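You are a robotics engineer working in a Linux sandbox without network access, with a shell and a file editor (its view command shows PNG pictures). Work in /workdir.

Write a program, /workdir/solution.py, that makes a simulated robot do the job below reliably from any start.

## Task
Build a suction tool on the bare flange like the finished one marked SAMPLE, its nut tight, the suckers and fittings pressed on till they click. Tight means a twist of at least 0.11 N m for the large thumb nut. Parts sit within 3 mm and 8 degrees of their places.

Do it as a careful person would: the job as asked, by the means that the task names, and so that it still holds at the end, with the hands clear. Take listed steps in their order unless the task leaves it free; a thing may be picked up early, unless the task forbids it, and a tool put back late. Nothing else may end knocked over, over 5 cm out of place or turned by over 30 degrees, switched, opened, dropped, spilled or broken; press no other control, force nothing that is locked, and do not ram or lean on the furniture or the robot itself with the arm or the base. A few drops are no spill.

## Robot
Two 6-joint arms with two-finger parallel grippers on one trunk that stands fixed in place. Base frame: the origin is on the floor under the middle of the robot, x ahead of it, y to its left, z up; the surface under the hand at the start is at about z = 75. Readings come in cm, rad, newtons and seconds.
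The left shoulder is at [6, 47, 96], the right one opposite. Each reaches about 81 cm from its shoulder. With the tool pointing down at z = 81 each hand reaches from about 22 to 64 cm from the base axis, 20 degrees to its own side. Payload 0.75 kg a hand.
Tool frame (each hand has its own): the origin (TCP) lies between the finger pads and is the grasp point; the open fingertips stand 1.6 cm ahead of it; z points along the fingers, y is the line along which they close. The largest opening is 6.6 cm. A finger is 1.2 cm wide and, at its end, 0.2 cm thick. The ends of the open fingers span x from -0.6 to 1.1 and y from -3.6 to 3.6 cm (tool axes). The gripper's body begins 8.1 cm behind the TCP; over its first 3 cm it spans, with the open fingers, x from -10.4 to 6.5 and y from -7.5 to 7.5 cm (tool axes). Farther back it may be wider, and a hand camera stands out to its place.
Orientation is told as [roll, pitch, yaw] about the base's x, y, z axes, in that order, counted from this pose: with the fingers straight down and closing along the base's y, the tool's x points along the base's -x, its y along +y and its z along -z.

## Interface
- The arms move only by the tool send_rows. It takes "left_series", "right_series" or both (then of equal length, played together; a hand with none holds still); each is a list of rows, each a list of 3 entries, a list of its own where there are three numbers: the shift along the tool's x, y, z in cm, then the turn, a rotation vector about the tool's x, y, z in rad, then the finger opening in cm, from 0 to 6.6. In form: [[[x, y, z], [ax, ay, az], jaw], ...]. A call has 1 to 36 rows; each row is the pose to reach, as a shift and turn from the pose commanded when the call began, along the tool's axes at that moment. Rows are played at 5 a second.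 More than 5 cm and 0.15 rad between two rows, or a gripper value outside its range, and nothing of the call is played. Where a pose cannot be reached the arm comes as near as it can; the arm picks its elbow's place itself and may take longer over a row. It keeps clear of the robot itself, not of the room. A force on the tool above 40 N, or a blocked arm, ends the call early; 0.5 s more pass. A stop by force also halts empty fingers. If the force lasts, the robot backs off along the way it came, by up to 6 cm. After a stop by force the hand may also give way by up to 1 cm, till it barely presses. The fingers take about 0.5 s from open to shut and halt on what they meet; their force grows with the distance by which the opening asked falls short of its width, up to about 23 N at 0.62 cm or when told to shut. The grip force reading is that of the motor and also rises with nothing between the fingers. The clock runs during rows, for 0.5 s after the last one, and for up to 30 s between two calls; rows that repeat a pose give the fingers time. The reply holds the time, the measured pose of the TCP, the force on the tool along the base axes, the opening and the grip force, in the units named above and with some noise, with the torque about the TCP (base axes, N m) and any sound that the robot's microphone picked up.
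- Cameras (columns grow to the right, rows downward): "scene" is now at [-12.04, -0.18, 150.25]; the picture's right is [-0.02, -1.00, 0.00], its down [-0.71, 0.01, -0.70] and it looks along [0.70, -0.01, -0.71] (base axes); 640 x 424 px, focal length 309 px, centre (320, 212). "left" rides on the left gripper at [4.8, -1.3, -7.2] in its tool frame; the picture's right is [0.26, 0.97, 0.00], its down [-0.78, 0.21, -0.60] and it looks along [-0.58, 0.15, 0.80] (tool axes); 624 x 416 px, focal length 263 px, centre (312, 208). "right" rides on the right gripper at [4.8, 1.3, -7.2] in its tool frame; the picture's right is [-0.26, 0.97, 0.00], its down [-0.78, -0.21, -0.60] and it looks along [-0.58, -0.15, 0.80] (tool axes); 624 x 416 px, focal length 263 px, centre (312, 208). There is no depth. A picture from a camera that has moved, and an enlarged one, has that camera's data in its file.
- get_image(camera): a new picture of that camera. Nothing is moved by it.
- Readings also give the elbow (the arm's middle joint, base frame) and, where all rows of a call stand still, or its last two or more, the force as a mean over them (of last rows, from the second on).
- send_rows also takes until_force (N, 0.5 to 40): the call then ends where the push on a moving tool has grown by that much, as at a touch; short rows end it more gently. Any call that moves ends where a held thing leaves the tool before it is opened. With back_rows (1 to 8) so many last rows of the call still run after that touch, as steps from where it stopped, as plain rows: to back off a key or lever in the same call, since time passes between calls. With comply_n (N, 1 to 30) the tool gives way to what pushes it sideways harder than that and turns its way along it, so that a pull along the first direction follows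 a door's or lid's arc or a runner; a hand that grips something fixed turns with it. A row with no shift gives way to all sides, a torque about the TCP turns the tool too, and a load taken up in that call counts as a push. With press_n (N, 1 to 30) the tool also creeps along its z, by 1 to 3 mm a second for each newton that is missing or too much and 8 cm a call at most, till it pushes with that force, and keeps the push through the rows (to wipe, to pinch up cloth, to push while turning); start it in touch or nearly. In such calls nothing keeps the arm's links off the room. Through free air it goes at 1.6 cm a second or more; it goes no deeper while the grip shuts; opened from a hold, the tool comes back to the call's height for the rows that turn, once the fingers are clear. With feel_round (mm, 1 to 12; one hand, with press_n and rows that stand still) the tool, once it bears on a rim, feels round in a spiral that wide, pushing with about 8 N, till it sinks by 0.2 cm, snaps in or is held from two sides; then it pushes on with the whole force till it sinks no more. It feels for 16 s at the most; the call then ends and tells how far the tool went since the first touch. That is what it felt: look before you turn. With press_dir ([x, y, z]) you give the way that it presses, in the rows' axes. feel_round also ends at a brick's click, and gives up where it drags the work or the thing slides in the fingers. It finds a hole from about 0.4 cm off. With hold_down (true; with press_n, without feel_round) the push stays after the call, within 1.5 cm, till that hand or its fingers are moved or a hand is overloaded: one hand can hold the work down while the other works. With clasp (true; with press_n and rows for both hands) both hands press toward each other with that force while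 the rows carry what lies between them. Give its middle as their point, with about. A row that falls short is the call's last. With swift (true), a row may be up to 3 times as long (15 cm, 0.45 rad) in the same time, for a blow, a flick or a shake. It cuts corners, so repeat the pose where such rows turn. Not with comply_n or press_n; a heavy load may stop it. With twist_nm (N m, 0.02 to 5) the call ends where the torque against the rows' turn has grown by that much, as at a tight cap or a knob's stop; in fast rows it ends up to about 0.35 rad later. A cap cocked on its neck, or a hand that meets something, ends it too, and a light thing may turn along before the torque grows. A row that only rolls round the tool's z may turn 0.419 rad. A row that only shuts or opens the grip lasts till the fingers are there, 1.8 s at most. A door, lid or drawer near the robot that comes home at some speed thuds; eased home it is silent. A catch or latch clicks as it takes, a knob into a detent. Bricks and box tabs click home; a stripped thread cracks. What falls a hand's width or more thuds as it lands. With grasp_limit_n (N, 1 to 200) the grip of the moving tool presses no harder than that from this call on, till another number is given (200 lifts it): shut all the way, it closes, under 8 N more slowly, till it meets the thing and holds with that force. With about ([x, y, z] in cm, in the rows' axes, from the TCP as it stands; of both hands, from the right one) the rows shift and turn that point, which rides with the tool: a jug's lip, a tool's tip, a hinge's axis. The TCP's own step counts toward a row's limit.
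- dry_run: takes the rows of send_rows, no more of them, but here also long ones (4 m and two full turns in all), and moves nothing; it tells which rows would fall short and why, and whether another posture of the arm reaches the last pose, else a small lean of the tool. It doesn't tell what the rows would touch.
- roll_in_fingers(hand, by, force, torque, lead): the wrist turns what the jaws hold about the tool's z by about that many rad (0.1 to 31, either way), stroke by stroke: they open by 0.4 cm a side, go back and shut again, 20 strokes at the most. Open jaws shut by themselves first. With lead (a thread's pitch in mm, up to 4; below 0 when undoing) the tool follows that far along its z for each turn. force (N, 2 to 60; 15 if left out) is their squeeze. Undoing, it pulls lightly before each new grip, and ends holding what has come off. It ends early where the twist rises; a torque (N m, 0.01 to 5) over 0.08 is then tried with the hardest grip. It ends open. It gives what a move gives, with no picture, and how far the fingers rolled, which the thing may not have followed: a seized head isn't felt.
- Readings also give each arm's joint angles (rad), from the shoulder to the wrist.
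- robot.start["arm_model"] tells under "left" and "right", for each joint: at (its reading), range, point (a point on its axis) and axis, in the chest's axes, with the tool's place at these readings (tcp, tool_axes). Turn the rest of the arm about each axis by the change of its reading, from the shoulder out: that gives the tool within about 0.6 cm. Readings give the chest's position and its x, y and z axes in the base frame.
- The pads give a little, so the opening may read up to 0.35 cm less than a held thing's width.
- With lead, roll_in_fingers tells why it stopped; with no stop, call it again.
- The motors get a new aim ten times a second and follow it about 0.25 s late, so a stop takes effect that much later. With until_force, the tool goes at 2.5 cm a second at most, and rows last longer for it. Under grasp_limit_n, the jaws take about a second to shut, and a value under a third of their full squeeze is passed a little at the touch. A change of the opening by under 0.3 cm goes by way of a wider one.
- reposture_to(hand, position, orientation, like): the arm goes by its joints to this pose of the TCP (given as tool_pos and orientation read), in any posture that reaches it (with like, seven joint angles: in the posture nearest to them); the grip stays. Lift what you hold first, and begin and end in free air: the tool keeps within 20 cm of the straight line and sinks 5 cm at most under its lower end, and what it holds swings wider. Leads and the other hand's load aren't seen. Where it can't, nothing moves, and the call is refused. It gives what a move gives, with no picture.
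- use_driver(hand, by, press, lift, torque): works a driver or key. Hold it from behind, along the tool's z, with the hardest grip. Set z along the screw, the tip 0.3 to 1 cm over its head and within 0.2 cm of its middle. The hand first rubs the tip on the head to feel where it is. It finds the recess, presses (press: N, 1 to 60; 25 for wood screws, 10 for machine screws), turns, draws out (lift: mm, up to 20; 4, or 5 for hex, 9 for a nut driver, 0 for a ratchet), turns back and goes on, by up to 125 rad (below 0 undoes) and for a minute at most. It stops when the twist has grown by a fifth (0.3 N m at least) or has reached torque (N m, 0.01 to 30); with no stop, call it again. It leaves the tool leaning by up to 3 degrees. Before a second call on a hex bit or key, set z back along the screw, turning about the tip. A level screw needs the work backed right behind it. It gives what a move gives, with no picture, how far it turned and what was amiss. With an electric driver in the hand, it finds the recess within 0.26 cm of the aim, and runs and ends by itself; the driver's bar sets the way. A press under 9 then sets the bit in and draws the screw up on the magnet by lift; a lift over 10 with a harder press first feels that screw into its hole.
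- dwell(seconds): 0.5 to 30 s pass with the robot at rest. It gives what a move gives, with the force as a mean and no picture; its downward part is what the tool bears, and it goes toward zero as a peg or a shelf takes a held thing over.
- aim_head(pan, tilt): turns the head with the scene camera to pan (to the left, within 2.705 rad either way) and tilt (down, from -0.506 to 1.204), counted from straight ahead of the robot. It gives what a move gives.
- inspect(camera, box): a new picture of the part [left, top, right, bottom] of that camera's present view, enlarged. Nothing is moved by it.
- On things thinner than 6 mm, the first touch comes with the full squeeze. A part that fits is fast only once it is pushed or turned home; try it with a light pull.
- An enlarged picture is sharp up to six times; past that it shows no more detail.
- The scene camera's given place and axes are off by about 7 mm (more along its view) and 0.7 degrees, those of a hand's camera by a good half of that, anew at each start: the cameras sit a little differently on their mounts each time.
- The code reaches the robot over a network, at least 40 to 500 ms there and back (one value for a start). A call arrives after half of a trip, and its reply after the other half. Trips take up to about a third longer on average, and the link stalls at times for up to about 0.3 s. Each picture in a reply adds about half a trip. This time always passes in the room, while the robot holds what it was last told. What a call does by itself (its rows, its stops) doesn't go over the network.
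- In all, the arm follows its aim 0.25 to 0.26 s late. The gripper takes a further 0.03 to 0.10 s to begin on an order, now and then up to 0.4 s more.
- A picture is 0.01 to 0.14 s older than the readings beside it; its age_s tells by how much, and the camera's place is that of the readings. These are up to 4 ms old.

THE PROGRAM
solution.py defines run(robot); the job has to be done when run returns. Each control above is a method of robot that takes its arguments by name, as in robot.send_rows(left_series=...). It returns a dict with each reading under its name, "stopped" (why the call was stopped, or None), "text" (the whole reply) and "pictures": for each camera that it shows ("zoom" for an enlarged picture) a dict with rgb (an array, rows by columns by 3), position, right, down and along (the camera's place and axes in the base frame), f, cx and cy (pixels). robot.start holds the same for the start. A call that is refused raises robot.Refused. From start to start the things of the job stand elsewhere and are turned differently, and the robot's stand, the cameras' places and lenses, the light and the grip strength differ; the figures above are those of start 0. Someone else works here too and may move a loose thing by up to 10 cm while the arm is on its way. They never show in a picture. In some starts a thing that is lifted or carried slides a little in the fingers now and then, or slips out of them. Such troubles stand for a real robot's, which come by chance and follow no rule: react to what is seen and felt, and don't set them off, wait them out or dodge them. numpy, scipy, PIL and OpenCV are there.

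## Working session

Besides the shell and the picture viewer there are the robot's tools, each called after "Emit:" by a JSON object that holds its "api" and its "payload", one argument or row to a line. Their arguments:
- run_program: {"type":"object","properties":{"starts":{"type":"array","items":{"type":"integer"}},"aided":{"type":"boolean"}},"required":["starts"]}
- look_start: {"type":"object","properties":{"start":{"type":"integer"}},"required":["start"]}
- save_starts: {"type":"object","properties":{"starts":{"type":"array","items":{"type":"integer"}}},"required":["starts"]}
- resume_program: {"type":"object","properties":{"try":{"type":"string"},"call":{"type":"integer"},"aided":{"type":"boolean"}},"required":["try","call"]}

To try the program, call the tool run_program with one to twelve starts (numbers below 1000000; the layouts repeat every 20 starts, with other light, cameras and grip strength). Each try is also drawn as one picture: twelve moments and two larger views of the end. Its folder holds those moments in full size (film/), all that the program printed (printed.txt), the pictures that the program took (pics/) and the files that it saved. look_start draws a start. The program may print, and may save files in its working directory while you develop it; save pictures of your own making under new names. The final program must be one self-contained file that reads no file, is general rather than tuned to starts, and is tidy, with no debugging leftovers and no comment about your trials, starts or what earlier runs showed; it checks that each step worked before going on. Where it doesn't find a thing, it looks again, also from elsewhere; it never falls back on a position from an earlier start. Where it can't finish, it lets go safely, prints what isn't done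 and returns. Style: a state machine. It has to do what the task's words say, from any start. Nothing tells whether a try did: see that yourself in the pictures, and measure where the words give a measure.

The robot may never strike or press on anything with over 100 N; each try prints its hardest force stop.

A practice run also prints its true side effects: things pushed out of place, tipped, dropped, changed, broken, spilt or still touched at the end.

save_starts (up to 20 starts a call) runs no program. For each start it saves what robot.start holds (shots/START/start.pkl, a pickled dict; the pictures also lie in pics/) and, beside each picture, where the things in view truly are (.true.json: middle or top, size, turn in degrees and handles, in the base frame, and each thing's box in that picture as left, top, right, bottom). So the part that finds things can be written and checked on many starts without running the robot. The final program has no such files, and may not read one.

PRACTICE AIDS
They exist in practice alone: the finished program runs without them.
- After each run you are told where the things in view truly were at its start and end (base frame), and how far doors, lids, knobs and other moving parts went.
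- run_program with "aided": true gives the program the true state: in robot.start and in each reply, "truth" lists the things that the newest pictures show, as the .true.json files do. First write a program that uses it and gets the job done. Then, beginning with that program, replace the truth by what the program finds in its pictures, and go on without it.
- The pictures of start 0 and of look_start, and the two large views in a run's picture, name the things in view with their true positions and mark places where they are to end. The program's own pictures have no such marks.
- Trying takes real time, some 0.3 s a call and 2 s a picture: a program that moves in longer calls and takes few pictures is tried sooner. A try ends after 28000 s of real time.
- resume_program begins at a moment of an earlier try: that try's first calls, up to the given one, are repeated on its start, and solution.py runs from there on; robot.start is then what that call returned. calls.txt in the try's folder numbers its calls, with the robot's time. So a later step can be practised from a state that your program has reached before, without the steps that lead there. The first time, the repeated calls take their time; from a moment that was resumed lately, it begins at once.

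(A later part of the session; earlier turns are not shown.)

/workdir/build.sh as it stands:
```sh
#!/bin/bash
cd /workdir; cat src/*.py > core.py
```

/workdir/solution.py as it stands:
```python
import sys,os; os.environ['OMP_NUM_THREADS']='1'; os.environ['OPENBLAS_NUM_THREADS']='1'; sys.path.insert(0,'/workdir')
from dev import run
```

```bash
cd /workdir && cat src/g_job.py
```

```text
# ---------------------------------------------------------------- the job

SEEN = 0.4            # the share of its edges that a thing has to show
ENTERED = 0.22        # how deep a part has to be to have found its hole or pin
TIGHT = 0.11          # the least twist on the nut, in N m
BUMP = 22             # the force, in N, that ends a move through what should be free air
PATIENCE = 120        # how many states one step may take


class State(Enum):
    SURVEY = auto()
    SEARCH = auto()
    CALIBRATE = auto()
    PLAN = auto()
    EXAMINE = auto()
    PICK = auto()
    PUT_DOWN = auto()
    SEAT = auto()
    PRESS = auto()
    CHECK = auto()
    TIGHTEN = auto()
    INSPECT = auto()
    RECOVER = auto()
    FINISH = auto()
    END = auto()


class Job:
    """The state machine. Each state is the method of that name, and gives the next state."""

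    def __init__(self, robot):
        self.robot = robot
        self.hands = [Hand(robot, side) for side in ("left", "right")]
        self.hand = self.hands[0]  # the one at work
        self.bench = Bench()
        self.transfer = None
        self.holding = False
        self.picked_at = None
        self.pending = None  # the step whose part is on the flange but not known to be home
        self.suspect = None  # the part that is to be examined
        self.setbacks = 0    # since the last pick
        self.redone = Counter()

    def run(self, state=State.SURVEY):
        spent = Counter()
        while state is not State.END:
            stage = len(self.bench.done) + self.bench.tight
            spent[stage] += 1
            if spent[stage] > PATIENCE:
                state = State.FINISH
            try:
                state = getattr(self, state.name.lower())()
            except (Setback, self.robot.Refused) as trouble:
                print(f"{state.name}: {trouble}")
                self.setbacks += 1
                spent[stage] += 5
                state = State.RECOVER

    # states

    def survey(self):
        for hand in self.hands:
            self.withdraw(hand)
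        self.robot.aim_head(pan=0, tilt=0.95)
        whole = Picture(self.robot.get_image(camera="scene")["pictures"]["scene"])
        boxes = [zoom_box(whole, lifted(rectangle(15, 18) + [x, y], BENCH), 1) for x in (30, 55) for y in (30, 0, -30)]
        survey = Survey([Picture(self.robot.inspect(camera="scene", box=box)["pictures"]["zoom"]) for box in boxes])
        bench = self.bench
        if bench.flange:
            bench.flange, bench.flange_was = None, bench.flange.frame
        if not self.holding:
            bench.sample, bench.loose = None, []
        bench.take_stock(survey)
        if not self.holding:
            bench.clutter = Relief(heights=survey.clutter())
            for thing in bench.loose:
                thing.doubtful |= self.setbacks > 0 and self.transfer is not None and thing.kind is self.transfer.thing.kind
        return State.PLAN

    def search(self):
        """Looks with the hands' cameras for what the head camera has missed: over the bench, then at the flange."""
        bench = self.bench
        for hand in self.hands:
            self.take_turn(hand)
            side = np.sign(hand.shoulder[1])
            for x, y, heading in ((30, 8, -0.3), (44, 14, -0.4), (36, 26, 0.3), (46, 16, -2.6)):
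                self.travel(hand, pose([x, side * y, 96], tool_axes(side * heading, -0.1)), OPEN)
                bench.take_stock(Survey([hand.look()]))
                if not bench.missing:
                    return State.PLAN
        if bench.flange and self.take_turn(self.nearest_hand(bench.flange)).calibrated:
            for _ in self.views_of(bench.flange.position, 11.5, 5, (0.8, -0.8, -2.3, 2.3)):
                bench.search_flange(self.sight(bench.flange, 1.2))
                if not bench.missing:
                    return State.PLAN
        bench.mirages = []
        raise Setback(f"the {bench.missing.name} is nowhere to be seen")

    def calibrate(self):
        hand = self.take_turn(next(hand for hand in self.hands if not hand.calibrated))
        flange = Thing(FLANGE, self.bench.flange.shape, self.bench.flange.frame)
        outward, sightings, mounts = hand.toward(flange.position), [], []
        for turn, lean, height, back in ((0, 0, 15, 3), (0.9, 0, 12, 0), (0, 0.45, 12, 10), (-0.9, 0, 12, 0), (0, 0, 11.5, 2)):
            place = flange.position + height * UP - back * level(outward + turn) - 2 * level(outward)
            self.travel(hand, pose(place, tool_axes(outward + turn, lean)), OPEN, rest=2)
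            if len(mounts) < 2:
                mounts.append(calibrate_camera(hand))
                hand.mount = max(mounts, key=lambda mount: mount[0])[1]
            picture = hand.look(flange.corners, 1 if sightings else 2)
            found = fit([picture], flange.shape, flange.frame, [1.2, 1.2, 0.6, 0.05, 0.05, 0.07],
                        pose(flange.position + 2 * UP))
            if found.share < SEEN:
                raise Setback("the flange is not where it was seen")
            sightings.append((hand.joints, hand.reading, inv(picture.frame) @ found.frame))
            hand.zero, offset, flange.frame = calibrate_joints(hand, sightings, flange.frame)
        hand.mount, hand.calibrated = offset @ hand.mount, True
        hand.shift_origin(self.bench.flange.position * [1, 1, 0] - flange.position * [1, 1, 0])
        return State.PLAN

    def plan(self):
        bench = self.bench
        if self.pending and bench.flange:
            return State.CHECK
        if NUT_ON in bench.done and bench.flange and not bench.tight:
            return State.TIGHTEN
        if bench.missing:
            return State.SEARCH
        if not all(hand.calibrated for hand in self.hands):
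            return State.CALIBRATE
        if not bench.next_steps:
            return State.INSPECT
        if self.holding:
            self.adopt(self.plan_for_held())
            return State.SEAT if self.transfer.step else State.PUT_DOWN
        self.suspect = next((thing for thing in bench.parts(bench.next_steps[0].kind) if thing.doubtful), None)
        if self.suspect is None:
            transfer = self.plan_work_place() or self.plan_step()
            if not transfer.thing.doubtful:
                self.adopt(transfer)
                return State.PICK
            self.suspect = transfer.thing
        return State.EXAMINE

    def examine(self):
        """Looks at a part from two sides, to see whether it is there and how it lies."""
        thing = self.suspect
        self.bench.mirages.append(thing)
        self.take_turn(self.nearest_hand(thing))
        pictures = [self.look_at(thing, 2.5) for _ in self.views_of(thing.middle, 4, 2)]
        pictures.sort(key=lambda picture: -len(picture.visible_edges(thing.shape, thing.frame)[0]))
        share, frame = self.bench.best_rest(thing, pictures)
        others = [other for other in self.bench.loose if not other.doubtful]
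        taken = any(norm(other.middle - apply(frame, thing.kind.middle)) < 1.5 for other in others)
        if taken or share < SEEN:
            return State.SURVEY
        if self.setbacks < 2:
            self.bench.mirages.remove(thing)
        thing.frame, thing.doubtful = frame, False
        return State.PLAN

    def pick(self):
        transfer, thing = self.transfer, self.transfer.thing
        hand = self.take_turn(transfer.hand)
        thing.frame = transfer.start
        self.travel(hand, shifted(drawn_back(thing.frame @ transfer.grasp, 2.2), 2.8 * UP), transfer.width + PICK_SPARE)
        self.sight(thing, 0.7)
        hand.move(drawn_back(thing.frame @ transfer.grasp, 2.2), stride=1.5, until_force=BUMP)
        self.sight(thing, 0.15)
        goal = shifted(thing.frame @ transfer.grasp, hand.SETTLE * UP)
        hand.move(drawn_back(goal, 0.6), stride=0.8, until_force=BUMP)
        hand.move(goal, stride=0.4)
        hand.line_up(apply(goal, FINGERTIP), goal, 0.15)
        held = inv(hand.frame) @ thing.frame
        transfer.grasp = inv(shifted(held, apply(held, thing.kind.grip * UP) * [0, -1, 0]))
        hand.grip(thing.kind, transfer.width)
        self.holding, self.picked_at, self.setbacks, hand.clicked = True, thing.frame, 0, False
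        self.bench.mirages = []
        if self.pending:
            return State.SEAT
        hand.rise(1.8, stride=0.6)
        self.sight_held()
        return State.PLAN

    def put_down(self):
        thing = self.transfer.thing
        self.travel(self.hand, self.goal(1.5))
        with suppress(Setback):
            self.sight_held()
        self.hand.move(self.goal(0.7), stride=1)
        self.hand.move(self.goal(-0.45), stride=0.25, push=0)
        if self.height > 0.6:
            self.bench.clutter = Relief([(thing.shape, self.transfer.end)], self.bench.clutter.heights)
            raise Setback(f"something lies under the {thing.kind.name}")
        self.release()
        thing.doubtful = not thing.upright
        if not thing.doubtful:
            self.sight(thing, 0.3)
        return State.PLAN

    def seat(self):
        step = self.transfer.step
        if not self.pending:
            self.travel(self.hand, self.goal(step.gates[0] + 2.5))
        self.sight_seat(0.6)
        for gate in step.gates:
            if self.height > gate - ENTERED and not any(self.enter(gate) for _ in range(4)):
                raise Setback(f"the {step.kind.name} does not find its way on")
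        return State.PRESS

    def press(self):
        step = self.pending = self.transfer.step
        if not step.clicks:
            self.lower_home()
        elif not self.click_home():
            self.pending = None
            raise Setback(f"the {step.kind.name} does not click home")
        elif step.kind is SUCKER:
            self.set_upright()
        self.release(push=4 if step.kind in (HOSE_FITTING, SILENCER) else 0)
        return self.completed() if step.clicks and self.hand.clicked else State.CHECK

    def check(self):
        """Sees where on the flange the last part has come to rest, and takes it again unless it is home."""
        step, flange, frame = self.pending, self.bench.flange, None
        for found in (self.find_on_flange(step) for _ in self.views_of_flange()):
            if found.share > SEEN:
                frame = found.frame
                if step.clicks:
                    break
                if step.is_seated(inv(flange.frame) @ frame):
                    return self.completed()
        if frame is None:
            self.pending = None
            return State.SURVEY
        self.transfer = Planner(self.bench, self.hands, Thing(step.kind, step.kind.shape, frame)).in_place(step)
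        return State.PICK

    def tighten(self):
        hand, flange = self.take_turn(self.nearest_hand(self.bench.flange)), self.bench.flange
        opening = NUT.width + 2

        def over_stud(height):
            axes = tool_axes(hand.toward(flange.position) + hand.ROLL)
            return tool_at(apply(flange.frame, height * UP), axes, FINGERTIP * [0.45, 0, 1])

        self.travel(hand, over_stud(STUD_TOP + 3), opening)
        self.sight(flange, 0.6)
        hand.move(over_stud(STUD_TOP + 1), stride=1)
        friction, margin = hand.wrist_friction(), 0.05
        for _ in range(16):
            hand.roll_to(-hand.ROLL)
            self.sight(flange, 0.25)
            height = self.nut_height()
            goal = over_stud(height + 0.55)
            hand.move(goal, stride=0.4)
            hand.line_up(apply(goal, FINGERTIP), goal, 0.12)
            hand.grip(NUT)
            seated = self.run_nut_down(height - NUT_HOME[2, 3], friction)
            twist = self.nip_nut(friction, TIGHT + margin) if seated else 0.0
            hand.let_go(opening)
            if twist > TIGHT + margin:
                hand.rise(3.5, push=0)
                self.bench.tight = True
                self.bench.rebuild()
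                self.sight(flange, 0.6)
                return State.PLAN
            if twist > TIGHT:
                margin *= 0.75
        raise Setback("the nut does not get tight")

    def inspect(self):
        """Looks the finished tool over, and takes up again any step whose part isn't there or leans."""
        bench = self.bench
        self.take_turn(self.nearest_hand(bench.flange))
        sightings = {step: [] for step in bench.done if step.clicks}
        for _ in self.views_of_flange():
            picture = self.sight(bench.flange, 0.4)
            for step, fits in sightings.items():
                lean = 0.15 if step.kind is SUCKER else 0.02
                fits.append(self.fit_on_flange(picture, step, [0.06, 0.06, 0.07, lean, lean, 1e-4]))
        for step, fits in sightings.items():
            weights = [one.matched * (one.share > SEEN) for one in fits]
            lean = norm(np.average([one.frame[:2, 2] for one in fits], 0, weights)) if any(weights) else np.inf
            if lean > 0.1 + 0.03 * self.redone[step]:
                print(f"INSPECT: the {step.name} does not look right")
                bench.done.remove(step)
                bench.rebuild()
                self.redone[step] += 1
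                self.pending = step
                return State.CHECK
        return State.FINISH

    def recover(self):
        hand = self.hand
        if self.holding and (self.pending or not hand.holds):
            self.release()
        elif not self.holding and hand.jaw == 0:
            hand.let_go(hand.opening + RELEASE_SPARE)
        if self.setbacks > 2:
            self.pending = None
        hand.rise(2, stride=0.5)
        hand.untwist()
        return State.PLAN if self.holding and self.transfer.thing is self.bench.flange else State.SURVEY

    def finish(self):
        for _ in range(3):
            with suppress(Setback, self.robot.Refused):
                if self.holding:
                    self.transfer = self.plan_put_down()
                    self.put_down()
                for hand in self.hands:
                    self.withdraw(hand)
        left = [step.name for step in STEPS if step not in self.bench.done] + ["nut tightened"] * (not self.bench.tight)
        print("Not done: " + ", ".join(left) if left else "The suction tool is built.")
        return State.END

    # planning

    def adopt(self, transfer):
        if not np.isfinite(transfer.cost):
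            raise Setback(f"no hand can move the {transfer.thing.kind.name}")
        self.transfer = transfer

    def completed(self):
        self.bench.done.append(self.pending)
        self.bench.rebuild()
        self.pending = None
        return State.PLAN

    def nearest_hand(self, thing):
        return min(self.hands, key=lambda hand: norm(thing.position - hand.shoulder))

    def plan_work_place(self):
        """The next transfer that readies the work place, if one is needed."""
        bench = self.bench
        hemmed = [thing for thing in bench.parts(bench.next_steps[0].kind) if norm(thing.position - bench.flange.position) < 10
< truncated lines 337-344 >
... None else Planner(self.bench, self.hands, self.bench.flange).to_frame(place)

    def plan_step(self):
        """Pairs the next parts with their seats and begins with the hardest pair."""
        steps, flange = self.bench.next_steps, self.bench.flange.frame
        planners = [Planner(self.bench, self.hands, thing) for thing in self.bench.parts(steps[0].kind)]
        transfers = [[planner.to_seat(step, flange) for step in steps] for planner in planners]
        costs = np.array([[min(transfer.cost, 30) for transfer in row] for row in transfers])
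        row, column = max(zip(*linear_sum_assignment(costs)), key=lambda pair: costs[pair])
        options = [transfers[row][column]]
        if options[0].cost > 1.5 * Planner.DETOUR:
            options.append(planners[row].to_free_spot(self.hands, flange))
        return min(options, key=lambda transfer: transfer.cost)

    def plan_for_held(self):
        """Goes on with the grasp as it has turned out; after trouble, puts the thing down for a new grasp."""
        transfer, flange = self.transfer, self.bench.flange.frame
        planner = Planner(self.bench, self.hands, transfer.thing, transfer)
        onward = planner.to_seat(transfer.step, flange) if transfer.step else planner.to_frame(transfer.end)
        return onward if np.isfinite(onward.cost) and self.setbacks < (2 if transfer.step else 1) else self.plan_put_down()

    def plan_put_down(self):
        """Takes the held thing to a free spot, or else back to where it came from."""
        planner = Planner(self.bench, self.hands, self.transfer.thing, self.transfer)
        if self.bench.flange not in (None, planner.thing):
            transfer = planner.to_free_spot(self.hands, self.bench.flange.frame)
            if np.isfinite(transfer.cost):
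                return transfer
        return planner.to_frame(self.picked_at)

    # moving

    def travel(self, hand, goal, opening=None, rest=1):
        """Takes the hand over everything on the way, and as far down to the goal as is clear.

        A load is carried low until it has to climb, so that it would not fall far.
        """
        load = self.transfer.thing if self.holding and hand is self.transfer.hand else None
        points = gripper_points(max(hand.opening, opening or 0))
        if load:
            points = np.vstack([points, apply(inv(self.transfer.grasp), np.vstack(load.shape.points))])
        elif opening:
            hand.jaw = opening
        way = np.array([hand.frame] + hand.path(hand.frame, hand.within_reach(goal), 2.0))
        overlaps = [relief.overlap(apply_each(way, points)) for relief in (self.bench.relief(load), self.bench.clutter)]
        clear = way[:, 2, 3] + np.maximum(*overlaps)[:, -1] + 1.8
        low = hand.frame[2, 3] + 2.5
        climb = np.argmax(clear > low) - 1 if load else 0
        corners = [shifted(frame, (low - frame[2, 3]) * UP) for frame in way[[0, climb]] if climb > 0]
        for frame, height in ((corners[-1] if corners else way[0], clear.max()), (goal, clear.max()), (goal, clear[-1])):
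            corners.append(shifted(frame, max(height - frame[2, 3], 0) * UP))
        hand.move(*corners, rest=rest)

    def withdraw(self, hand):
        if self.holding and hand is self.transfer.hand:
            self.travel(hand, pose([36, 24 * np.sign(hand.shoulder[1]), BENCH + 8], tool_axes(0)))
            self.transfer.thing.frame = self.held_frame
        elif norm(hand.frame[:3, 3] - hand.home[:3, 3]) > 4:
            self.travel(hand, hand.home, rest=0)

    def take_turn(self, hand):
        self.withdraw(next(other for other in self.hands if other is not hand))
        self.hand = hand
        return hand

    @property
    def held_frame(self):
        return self.transfer.hand.frame @ inv(self.transfer.grasp)

    @property
    def height(self):
        """How far the held thing is above the end of its transfer."""
        return self.held_frame[2, 3] - self.transfer.end[2, 3]

    def askew(self, lean):
        """Whether the held part leans by more than this, or has gone down beside its seat."""
        miss = inv(self.transfer.end) @ self.held_frame
        return tilt(miss) > lean or norm(miss[:2, 3]) > 0.6 or miss[2, 3] < -0.7

    def goal(self, height):
        return shifted(self.transfer.end @ self.transfer.grasp, height * UP)

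    def enter(self, gate):
        """Lines the held part up over a hole or a pin and eases it on."""
        hand = self.hand
        hand.move(self.goal(gate + 0.5), stride=1)
        self.sight_seat(0.12)
        hand.line_up(self.transfer.end[:3, 3] + gate * UP, self.goal(gate), 0.09)
        hand.rise(gate - 0.45 - self.height, stride=0.25, push=0)
        for push, radius in ((1.5, 0.2), (2.5, 0.35), (3.5, 0.5)):
            if self.has_entered(gate):
                return True
            if self.askew(0.13):
                return False
            hand.rise(-0.05, push=push)
            if self.height > gate - ENTERED:
                self.wiggle(radius)
        return self.has_entered(gate)

    def has_entered(self, gate):
        if self.height < gate - ENTERED:
            self.sight_seat(0.15)
        return self.hand.clicked or self.height < gate - ENTERED and not self.askew(0.13)

    def wiggle(self, radius, above=0.0):
        """Rubs round with the held part, drawing the point so far above its foot over the seat."""
        turn = 0 if self.transfer.thing.kind.round else 0.15 * radius
        self.hand.wiggle(apply(self.held_frame, above * UP), apply(self.transfer.end, above * UP), radius, turn)

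    def lower_home(self):
        """Lowers a loosely fitting part to its seat, pushing and rubbing where it catches."""
        for push in (0, 2, 4, 7):
            self.hand.rise(-self.height - 0.1, stride=0.3, push=push, rest=3)
            self.sight_seat(0.15)
            if self.height < 0.12:
                return
            self.wiggle(0.2, self.transfer.thing.kind.grip + 0.6)

    def click_home(self):
        """Pushes harder step by step, keeping the part square on its seat. True once it is fast."""
        hand, top = self.hand, self.transfer.thing.kind.grip + 0.6
        for push in (1, 5, 8, 10, 12, 15):
            if not hand.clicked:
                hand.line_up(apply(self.transfer.end, (self.height + top) * UP), self.goal(self.height), 0.12, True)
            if not hand.clicked:
                hand.rise(-self.height - 0.1, stride=0.3, push=push, rest=3)
            if hand.clicked:
                return True
            self.sight_seat(0.15)
            if self.askew(0.4 if self.height < 0.35 else 0.2):
                return False
            if self.askew(0.08):
                hand.relax()
                hand.move(self.goal(max(self.height, 0.25)), stride=0.3, push=0)
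            elif self.height < 0.35 and self.fingers_bear():
                self.grip_higher()
            elif self.height > 0.4:
                self.wiggle(0.2, top)
            elif push > 11:
                break
        return hand.clicked or self.holds_fast()

    def set_upright(self):
        """Rights a sucker that has clicked home, since it stays at any lean that it is left with."""
        hand = self.hand
        for _ in range(3):
            hand.relax(push=2)
            self.sight_seat(0.15)
            if not self.askew(0.05):
                return
            hand.move(self.goal(self.height), stride=0.3, push=2)
            hand.line_up(apply(self.transfer.end, 2 * SUCKER.middle), self.goal(self.height), 0.06, True)

    def holds_fast(self):
        """A light pull, under which a part that has clicked home tips the flange instead of leaving its seat."""
        hand = self.hand
        hand.clicked = True
        hand.relax()
        before = hand.frame
        hand.rise(0.3, stride=0.15, push=-2.5, rest=2)
        self.sight_seat(0.15, tipped=True)
        if self.height > 0.45:
            hand.clicked = False
        else:
            hand.move(before, stride=0.15, push=2)
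            self.sight_seat(0.15, tipped=True)
        return hand.clicked

    def fingers_bear(self):
        """Whether the fingertips are down on the work."""
        fingers = apply(self.hand.frame, gripper_points(self.hand.opening))
        return self.bench.relief(self.transfer.thing).overlap(fingers)[0] > -0.15

    def grip_higher(self):
        """Takes a part that stands in its seat anew, so that the fingertips cannot bear on the work."""
        hand, thing = self.hand, self.transfer.thing
        thing.frame, goal = self.held_frame, shifted(hand.frame, 0.35 * UP)
        hand.let_go(thing.kind.width + 0.6)
        hand.move(goal, stride=0.3)
        hand.line_up(apply(goal, FINGERTIP), goal, 0.08)
        hand.grip(thing.kind)
        self.transfer.grasp = inv(thing.frame) @ hand.frame

    def release(self, push=0.0):
        thing = self.transfer.thing
        thing.frame = self.held_frame
        self.hand.let_go(self.transfer.width + RELEASE_SPARE, push)
        self.holding, self.pending = False, self.transfer.step
        if self.pending and thing in self.bench.loose:
            self.bench.loose.remove(thing)
        self.hand.move(drawn_back(self.hand.frame, 3), stride=0.8)

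    def run_nut_down(self, gap, friction):
        """One stroke, which feels for the seat when the gap is small. True if the twist has begun to rise."""
        hand, near = self.hand, gap < 2.5 * PITCH
        hand.relax(push=5)
        while hand.rolled < hand.ROLL - 0.1:
            hand.roll_to(min(hand.rolled + 0.35, hand.ROLL) if near else hand.ROLL)
            if near and hand.twist - friction > 0.8 * TIGHT and hand.mean_twist() - friction > 0.85 * TIGHT:
                return True
        return False

    def nip_nut(self, friction, enough):
        """Turns on in small steps, pressing the flange to the bench. Gives the greatest twist on the nut."""
        hand, twists = self.hand, [0.0, 0.0]
        hand.relax(push=8)
        while len(twists) < 9 and max(twists[:-1]) < enough and hand.rolled < hand.ROLL + 0.1:
            hand.roll_to(hand.rolled + 0.11)
            twists.append(hand.mean_twist() - friction)
        return max(twists)

    # looking

    def look_at(self, thing, margin):
        picture = self.hand.look(thing.corners, margin)
        if self.holding:
            self.transfer.thing.frame = self.held_frame
        picture.blockers += [body for body in self.bench.bodies(thing) if norm(body[1][:3, 3] - thing.position) < 14]
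        return picture

    def sight(self, thing, spread, tipped=False):
        """Measures a thing on the bench anew, whose place is known to within spread."""
        picture = self.look_at(thing, 0.3 + 2.5 * spread)
        standing = thing.kind.round and abs(thing.frame[2, 2]) > 0.9
        turn = 1e-4 if standing else 0.4 * spread if thing.kind.round else 0.02 + 0.1 * spread
        rise, lean = (0.3, 0.05) if tipped else (0.15, 0.01) if thing is self.bench.flange else (0.06, 0.004)
        for shift, turn in ((spread, turn), (0.8, 4 * turn)):
            found = fit([picture], thing.shape, thing.frame, [shift, shift, rise, lean, lean, turn])
            if found.share > SEEN and norm(found.frame[:3, 3] - thing.position) < 2.5:
                thing.frame = found.frame
                return picture
        raise Setback(f"the {thing.kind.name} is not where it was seen")

    def sight_held(self):
        """Measures how the thing sits in the fingers."""
        thing, hand = self.transfer.thing, self.hand
        if not hand.holds:
            raise Setback(f"the {thing.kind.name} is no longer in the fingers")
        thing.frame = self.held_frame
        picture = hand.look(thing.corners, 0.8)
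        axes = (thing.frame if thing.kind.round else hand.frame)[:3, :3]
        pivot, fits = pose(apply(hand.frame, FINGERTIP - thing.kind.depth * UP), axes), []
        for slide, swing in ((0.15, 0.06), (0.5, 0.2), (0.6, 0.6)):
            cant = 0.03 if hand.width == thing.kind.width else swing
            spread = [slide, 0.08, slide, cant, swing, 1e-4 if thing.kind.round else 0.03]
            fits.append(fit([picture], thing.shape, self.held_frame, spread, pivot))
            found = max(fits, key=lambda one: one.share)
            if found.share > 0.65:
                break
        if found.share < SEEN:
            raise Setback(f"the {thing.kind.name} cannot be made out in the fingers")
        self.transfer.grasp = inv(found.frame) @ hand.frame

    def sight_seat(self, spread, tipped=False):
        """Measures both the held part and its seat."""
        transfer, step, flange = self.transfer, self.transfer.step, self.bench.flange
        self.sight_held()
        picture = self.sight(flange, spread, tipped)
        seat = flange.frame @ step.seat
        if step.carrier:
            carrier = self.fit_on_flange(picture, step.carrier, [0.04, 0.04, 0.04, 0.01, 0.01, 0.03])
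            if carrier.share > SEEN:
                seat = carrier.frame @ inv(step.carrier.seat) @ step.seat
        transfer.end = min(seat @ step.kind.symmetries, key=lambda end: abs(spin(inv(end) @ transfer.end)))

    def fit_on_flange(self, picture, step, spread, height=0.0):
        flange = self.bench.flange
        others = assembly([other for other in self.bench.done if other is not step], self.bench.tight)
        picture.blockers.append((others, flange.frame))
        found = fit([picture], step.kind.shape, shifted(flange.frame @ step.seat, height * UP), spread)
        picture.blockers.pop()
        return found

    def views_of(self, place, height, back, turns=(0.8, -0.8)):
        """Takes the hand to several views of a place, one after the other."""
        for turn in turns:
            heading = self.hand.toward(place) + turn
            self.travel(self.hand, tool_at(place + height * UP - back * level(heading), tool_axes(heading)), OPEN)
            yield

    def views_of_flange(self):
        place = self.bench.flange.position
        if norm((self.hand.frame[:3, 3] - place)[:2]) < 8:
            yield
        yield from self.views_of(place, 11.5, 5)

    def find_on_flange(self, step):
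        """The best fit of this step's part at its seat or on the way there."""
        picture = self.sight(self.bench.flange, 0.4)
        spread = [0.1, 0.1, 0.25, 0.04, 0.04, 1e-4 if step.kind.round else 0.05]
        fits = [self.fit_on_flange(picture, step, spread, height) for height in (0, step.gates[-1])]
        return max(fits, key=lambda one: one.share)

    def nut_height(self):
        flange = self.bench.flange
        picture = self.hand.look(apply(flange.frame @ NUT_ON.seat, NUT.shape.corners), 1.5)
        found = self.fit_on_flange(picture, NUT_ON, [0.02, 0.02, 0.35, 0.005, 0.005, 1e-4], -0.45)
        if found.share < SEEN:
            raise Setback("the nut cannot be made out on the stud")
        return np.clip((inv(flange.frame) @ found.frame)[2, 3], NUT_HOME[2, 3], NUT_ON.seat[2, 3])


def run(robot):
    Job(robot).run()
```

```bash
cd /workdir && ./build.sh && cp core.py solution.py && python3 -m pyflakes solution.py 2>&1 | head; awk 'length>127{print FILENAME": "FNR": "length}' solution.py; grep -n "open(\|print(\|import " solution.py; python3 -c "import solution"; head -40 solution.py
```

```text
python3.13: No module named pyflakes
8:from collections import Counter
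9:from contextlib import suppress
10:from dataclasses import dataclass, replace
11:from enum import Enum, auto
12:from functools import cached_property, lru_cache
14:import cv2
15:import numpy as np
16:from scipy.optimize import least_squares, linear_sum_assignment
17:from scipy.spatial import ConvexHull
18:from scipy.spatial.transform import Rotation
1538:                print(f"{state.name}: {trouble}")
1769:                print(f"INSPECT: the {step.name} does not look right")
1798:        print("Not done: " + ", ".join(left) if left else "The suction tool is built.")
"""Builds the suction tool on the bare flange.

The parts are found by colour in the head camera and measured by fitting the edges of their
shapes in the hand cameras. Each arm first calibrates itself on its own fingers and on the
flange. A state machine then fetches, seats and checks one part after the other.
Lengths are in cm, angles in rad, poses are 4 x 4 matrices.
"""
from collections import Counter
from contextlib import suppress
from dataclasses import dataclass, replace
from enum import Enum, auto
from functools import cached_property, lru_cache

import cv2
import numpy as np
from scipy.optimize import least_squares, linear_sum_assignment
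from scipy.spatial import ConvexHull
from scipy.spatial.transform import Rotation

BENCH = 75.0
UP = np.array([0.0, 0.0, 1.0])


# ---------------------------------------------------------------- geometry

def pose(position=(0, 0, 0), axes=None):
    out = np.eye(4)
    out[:3, 3] = position
    if axes is not None:
        out[:3, :3] = axes
    return out


def rot(vector):
    return cv2.Rodrigues(np.array(vector, float))[0]


def rotvec(axes):
    return Rotation.from_matrix(axes).as_rotvec()
```

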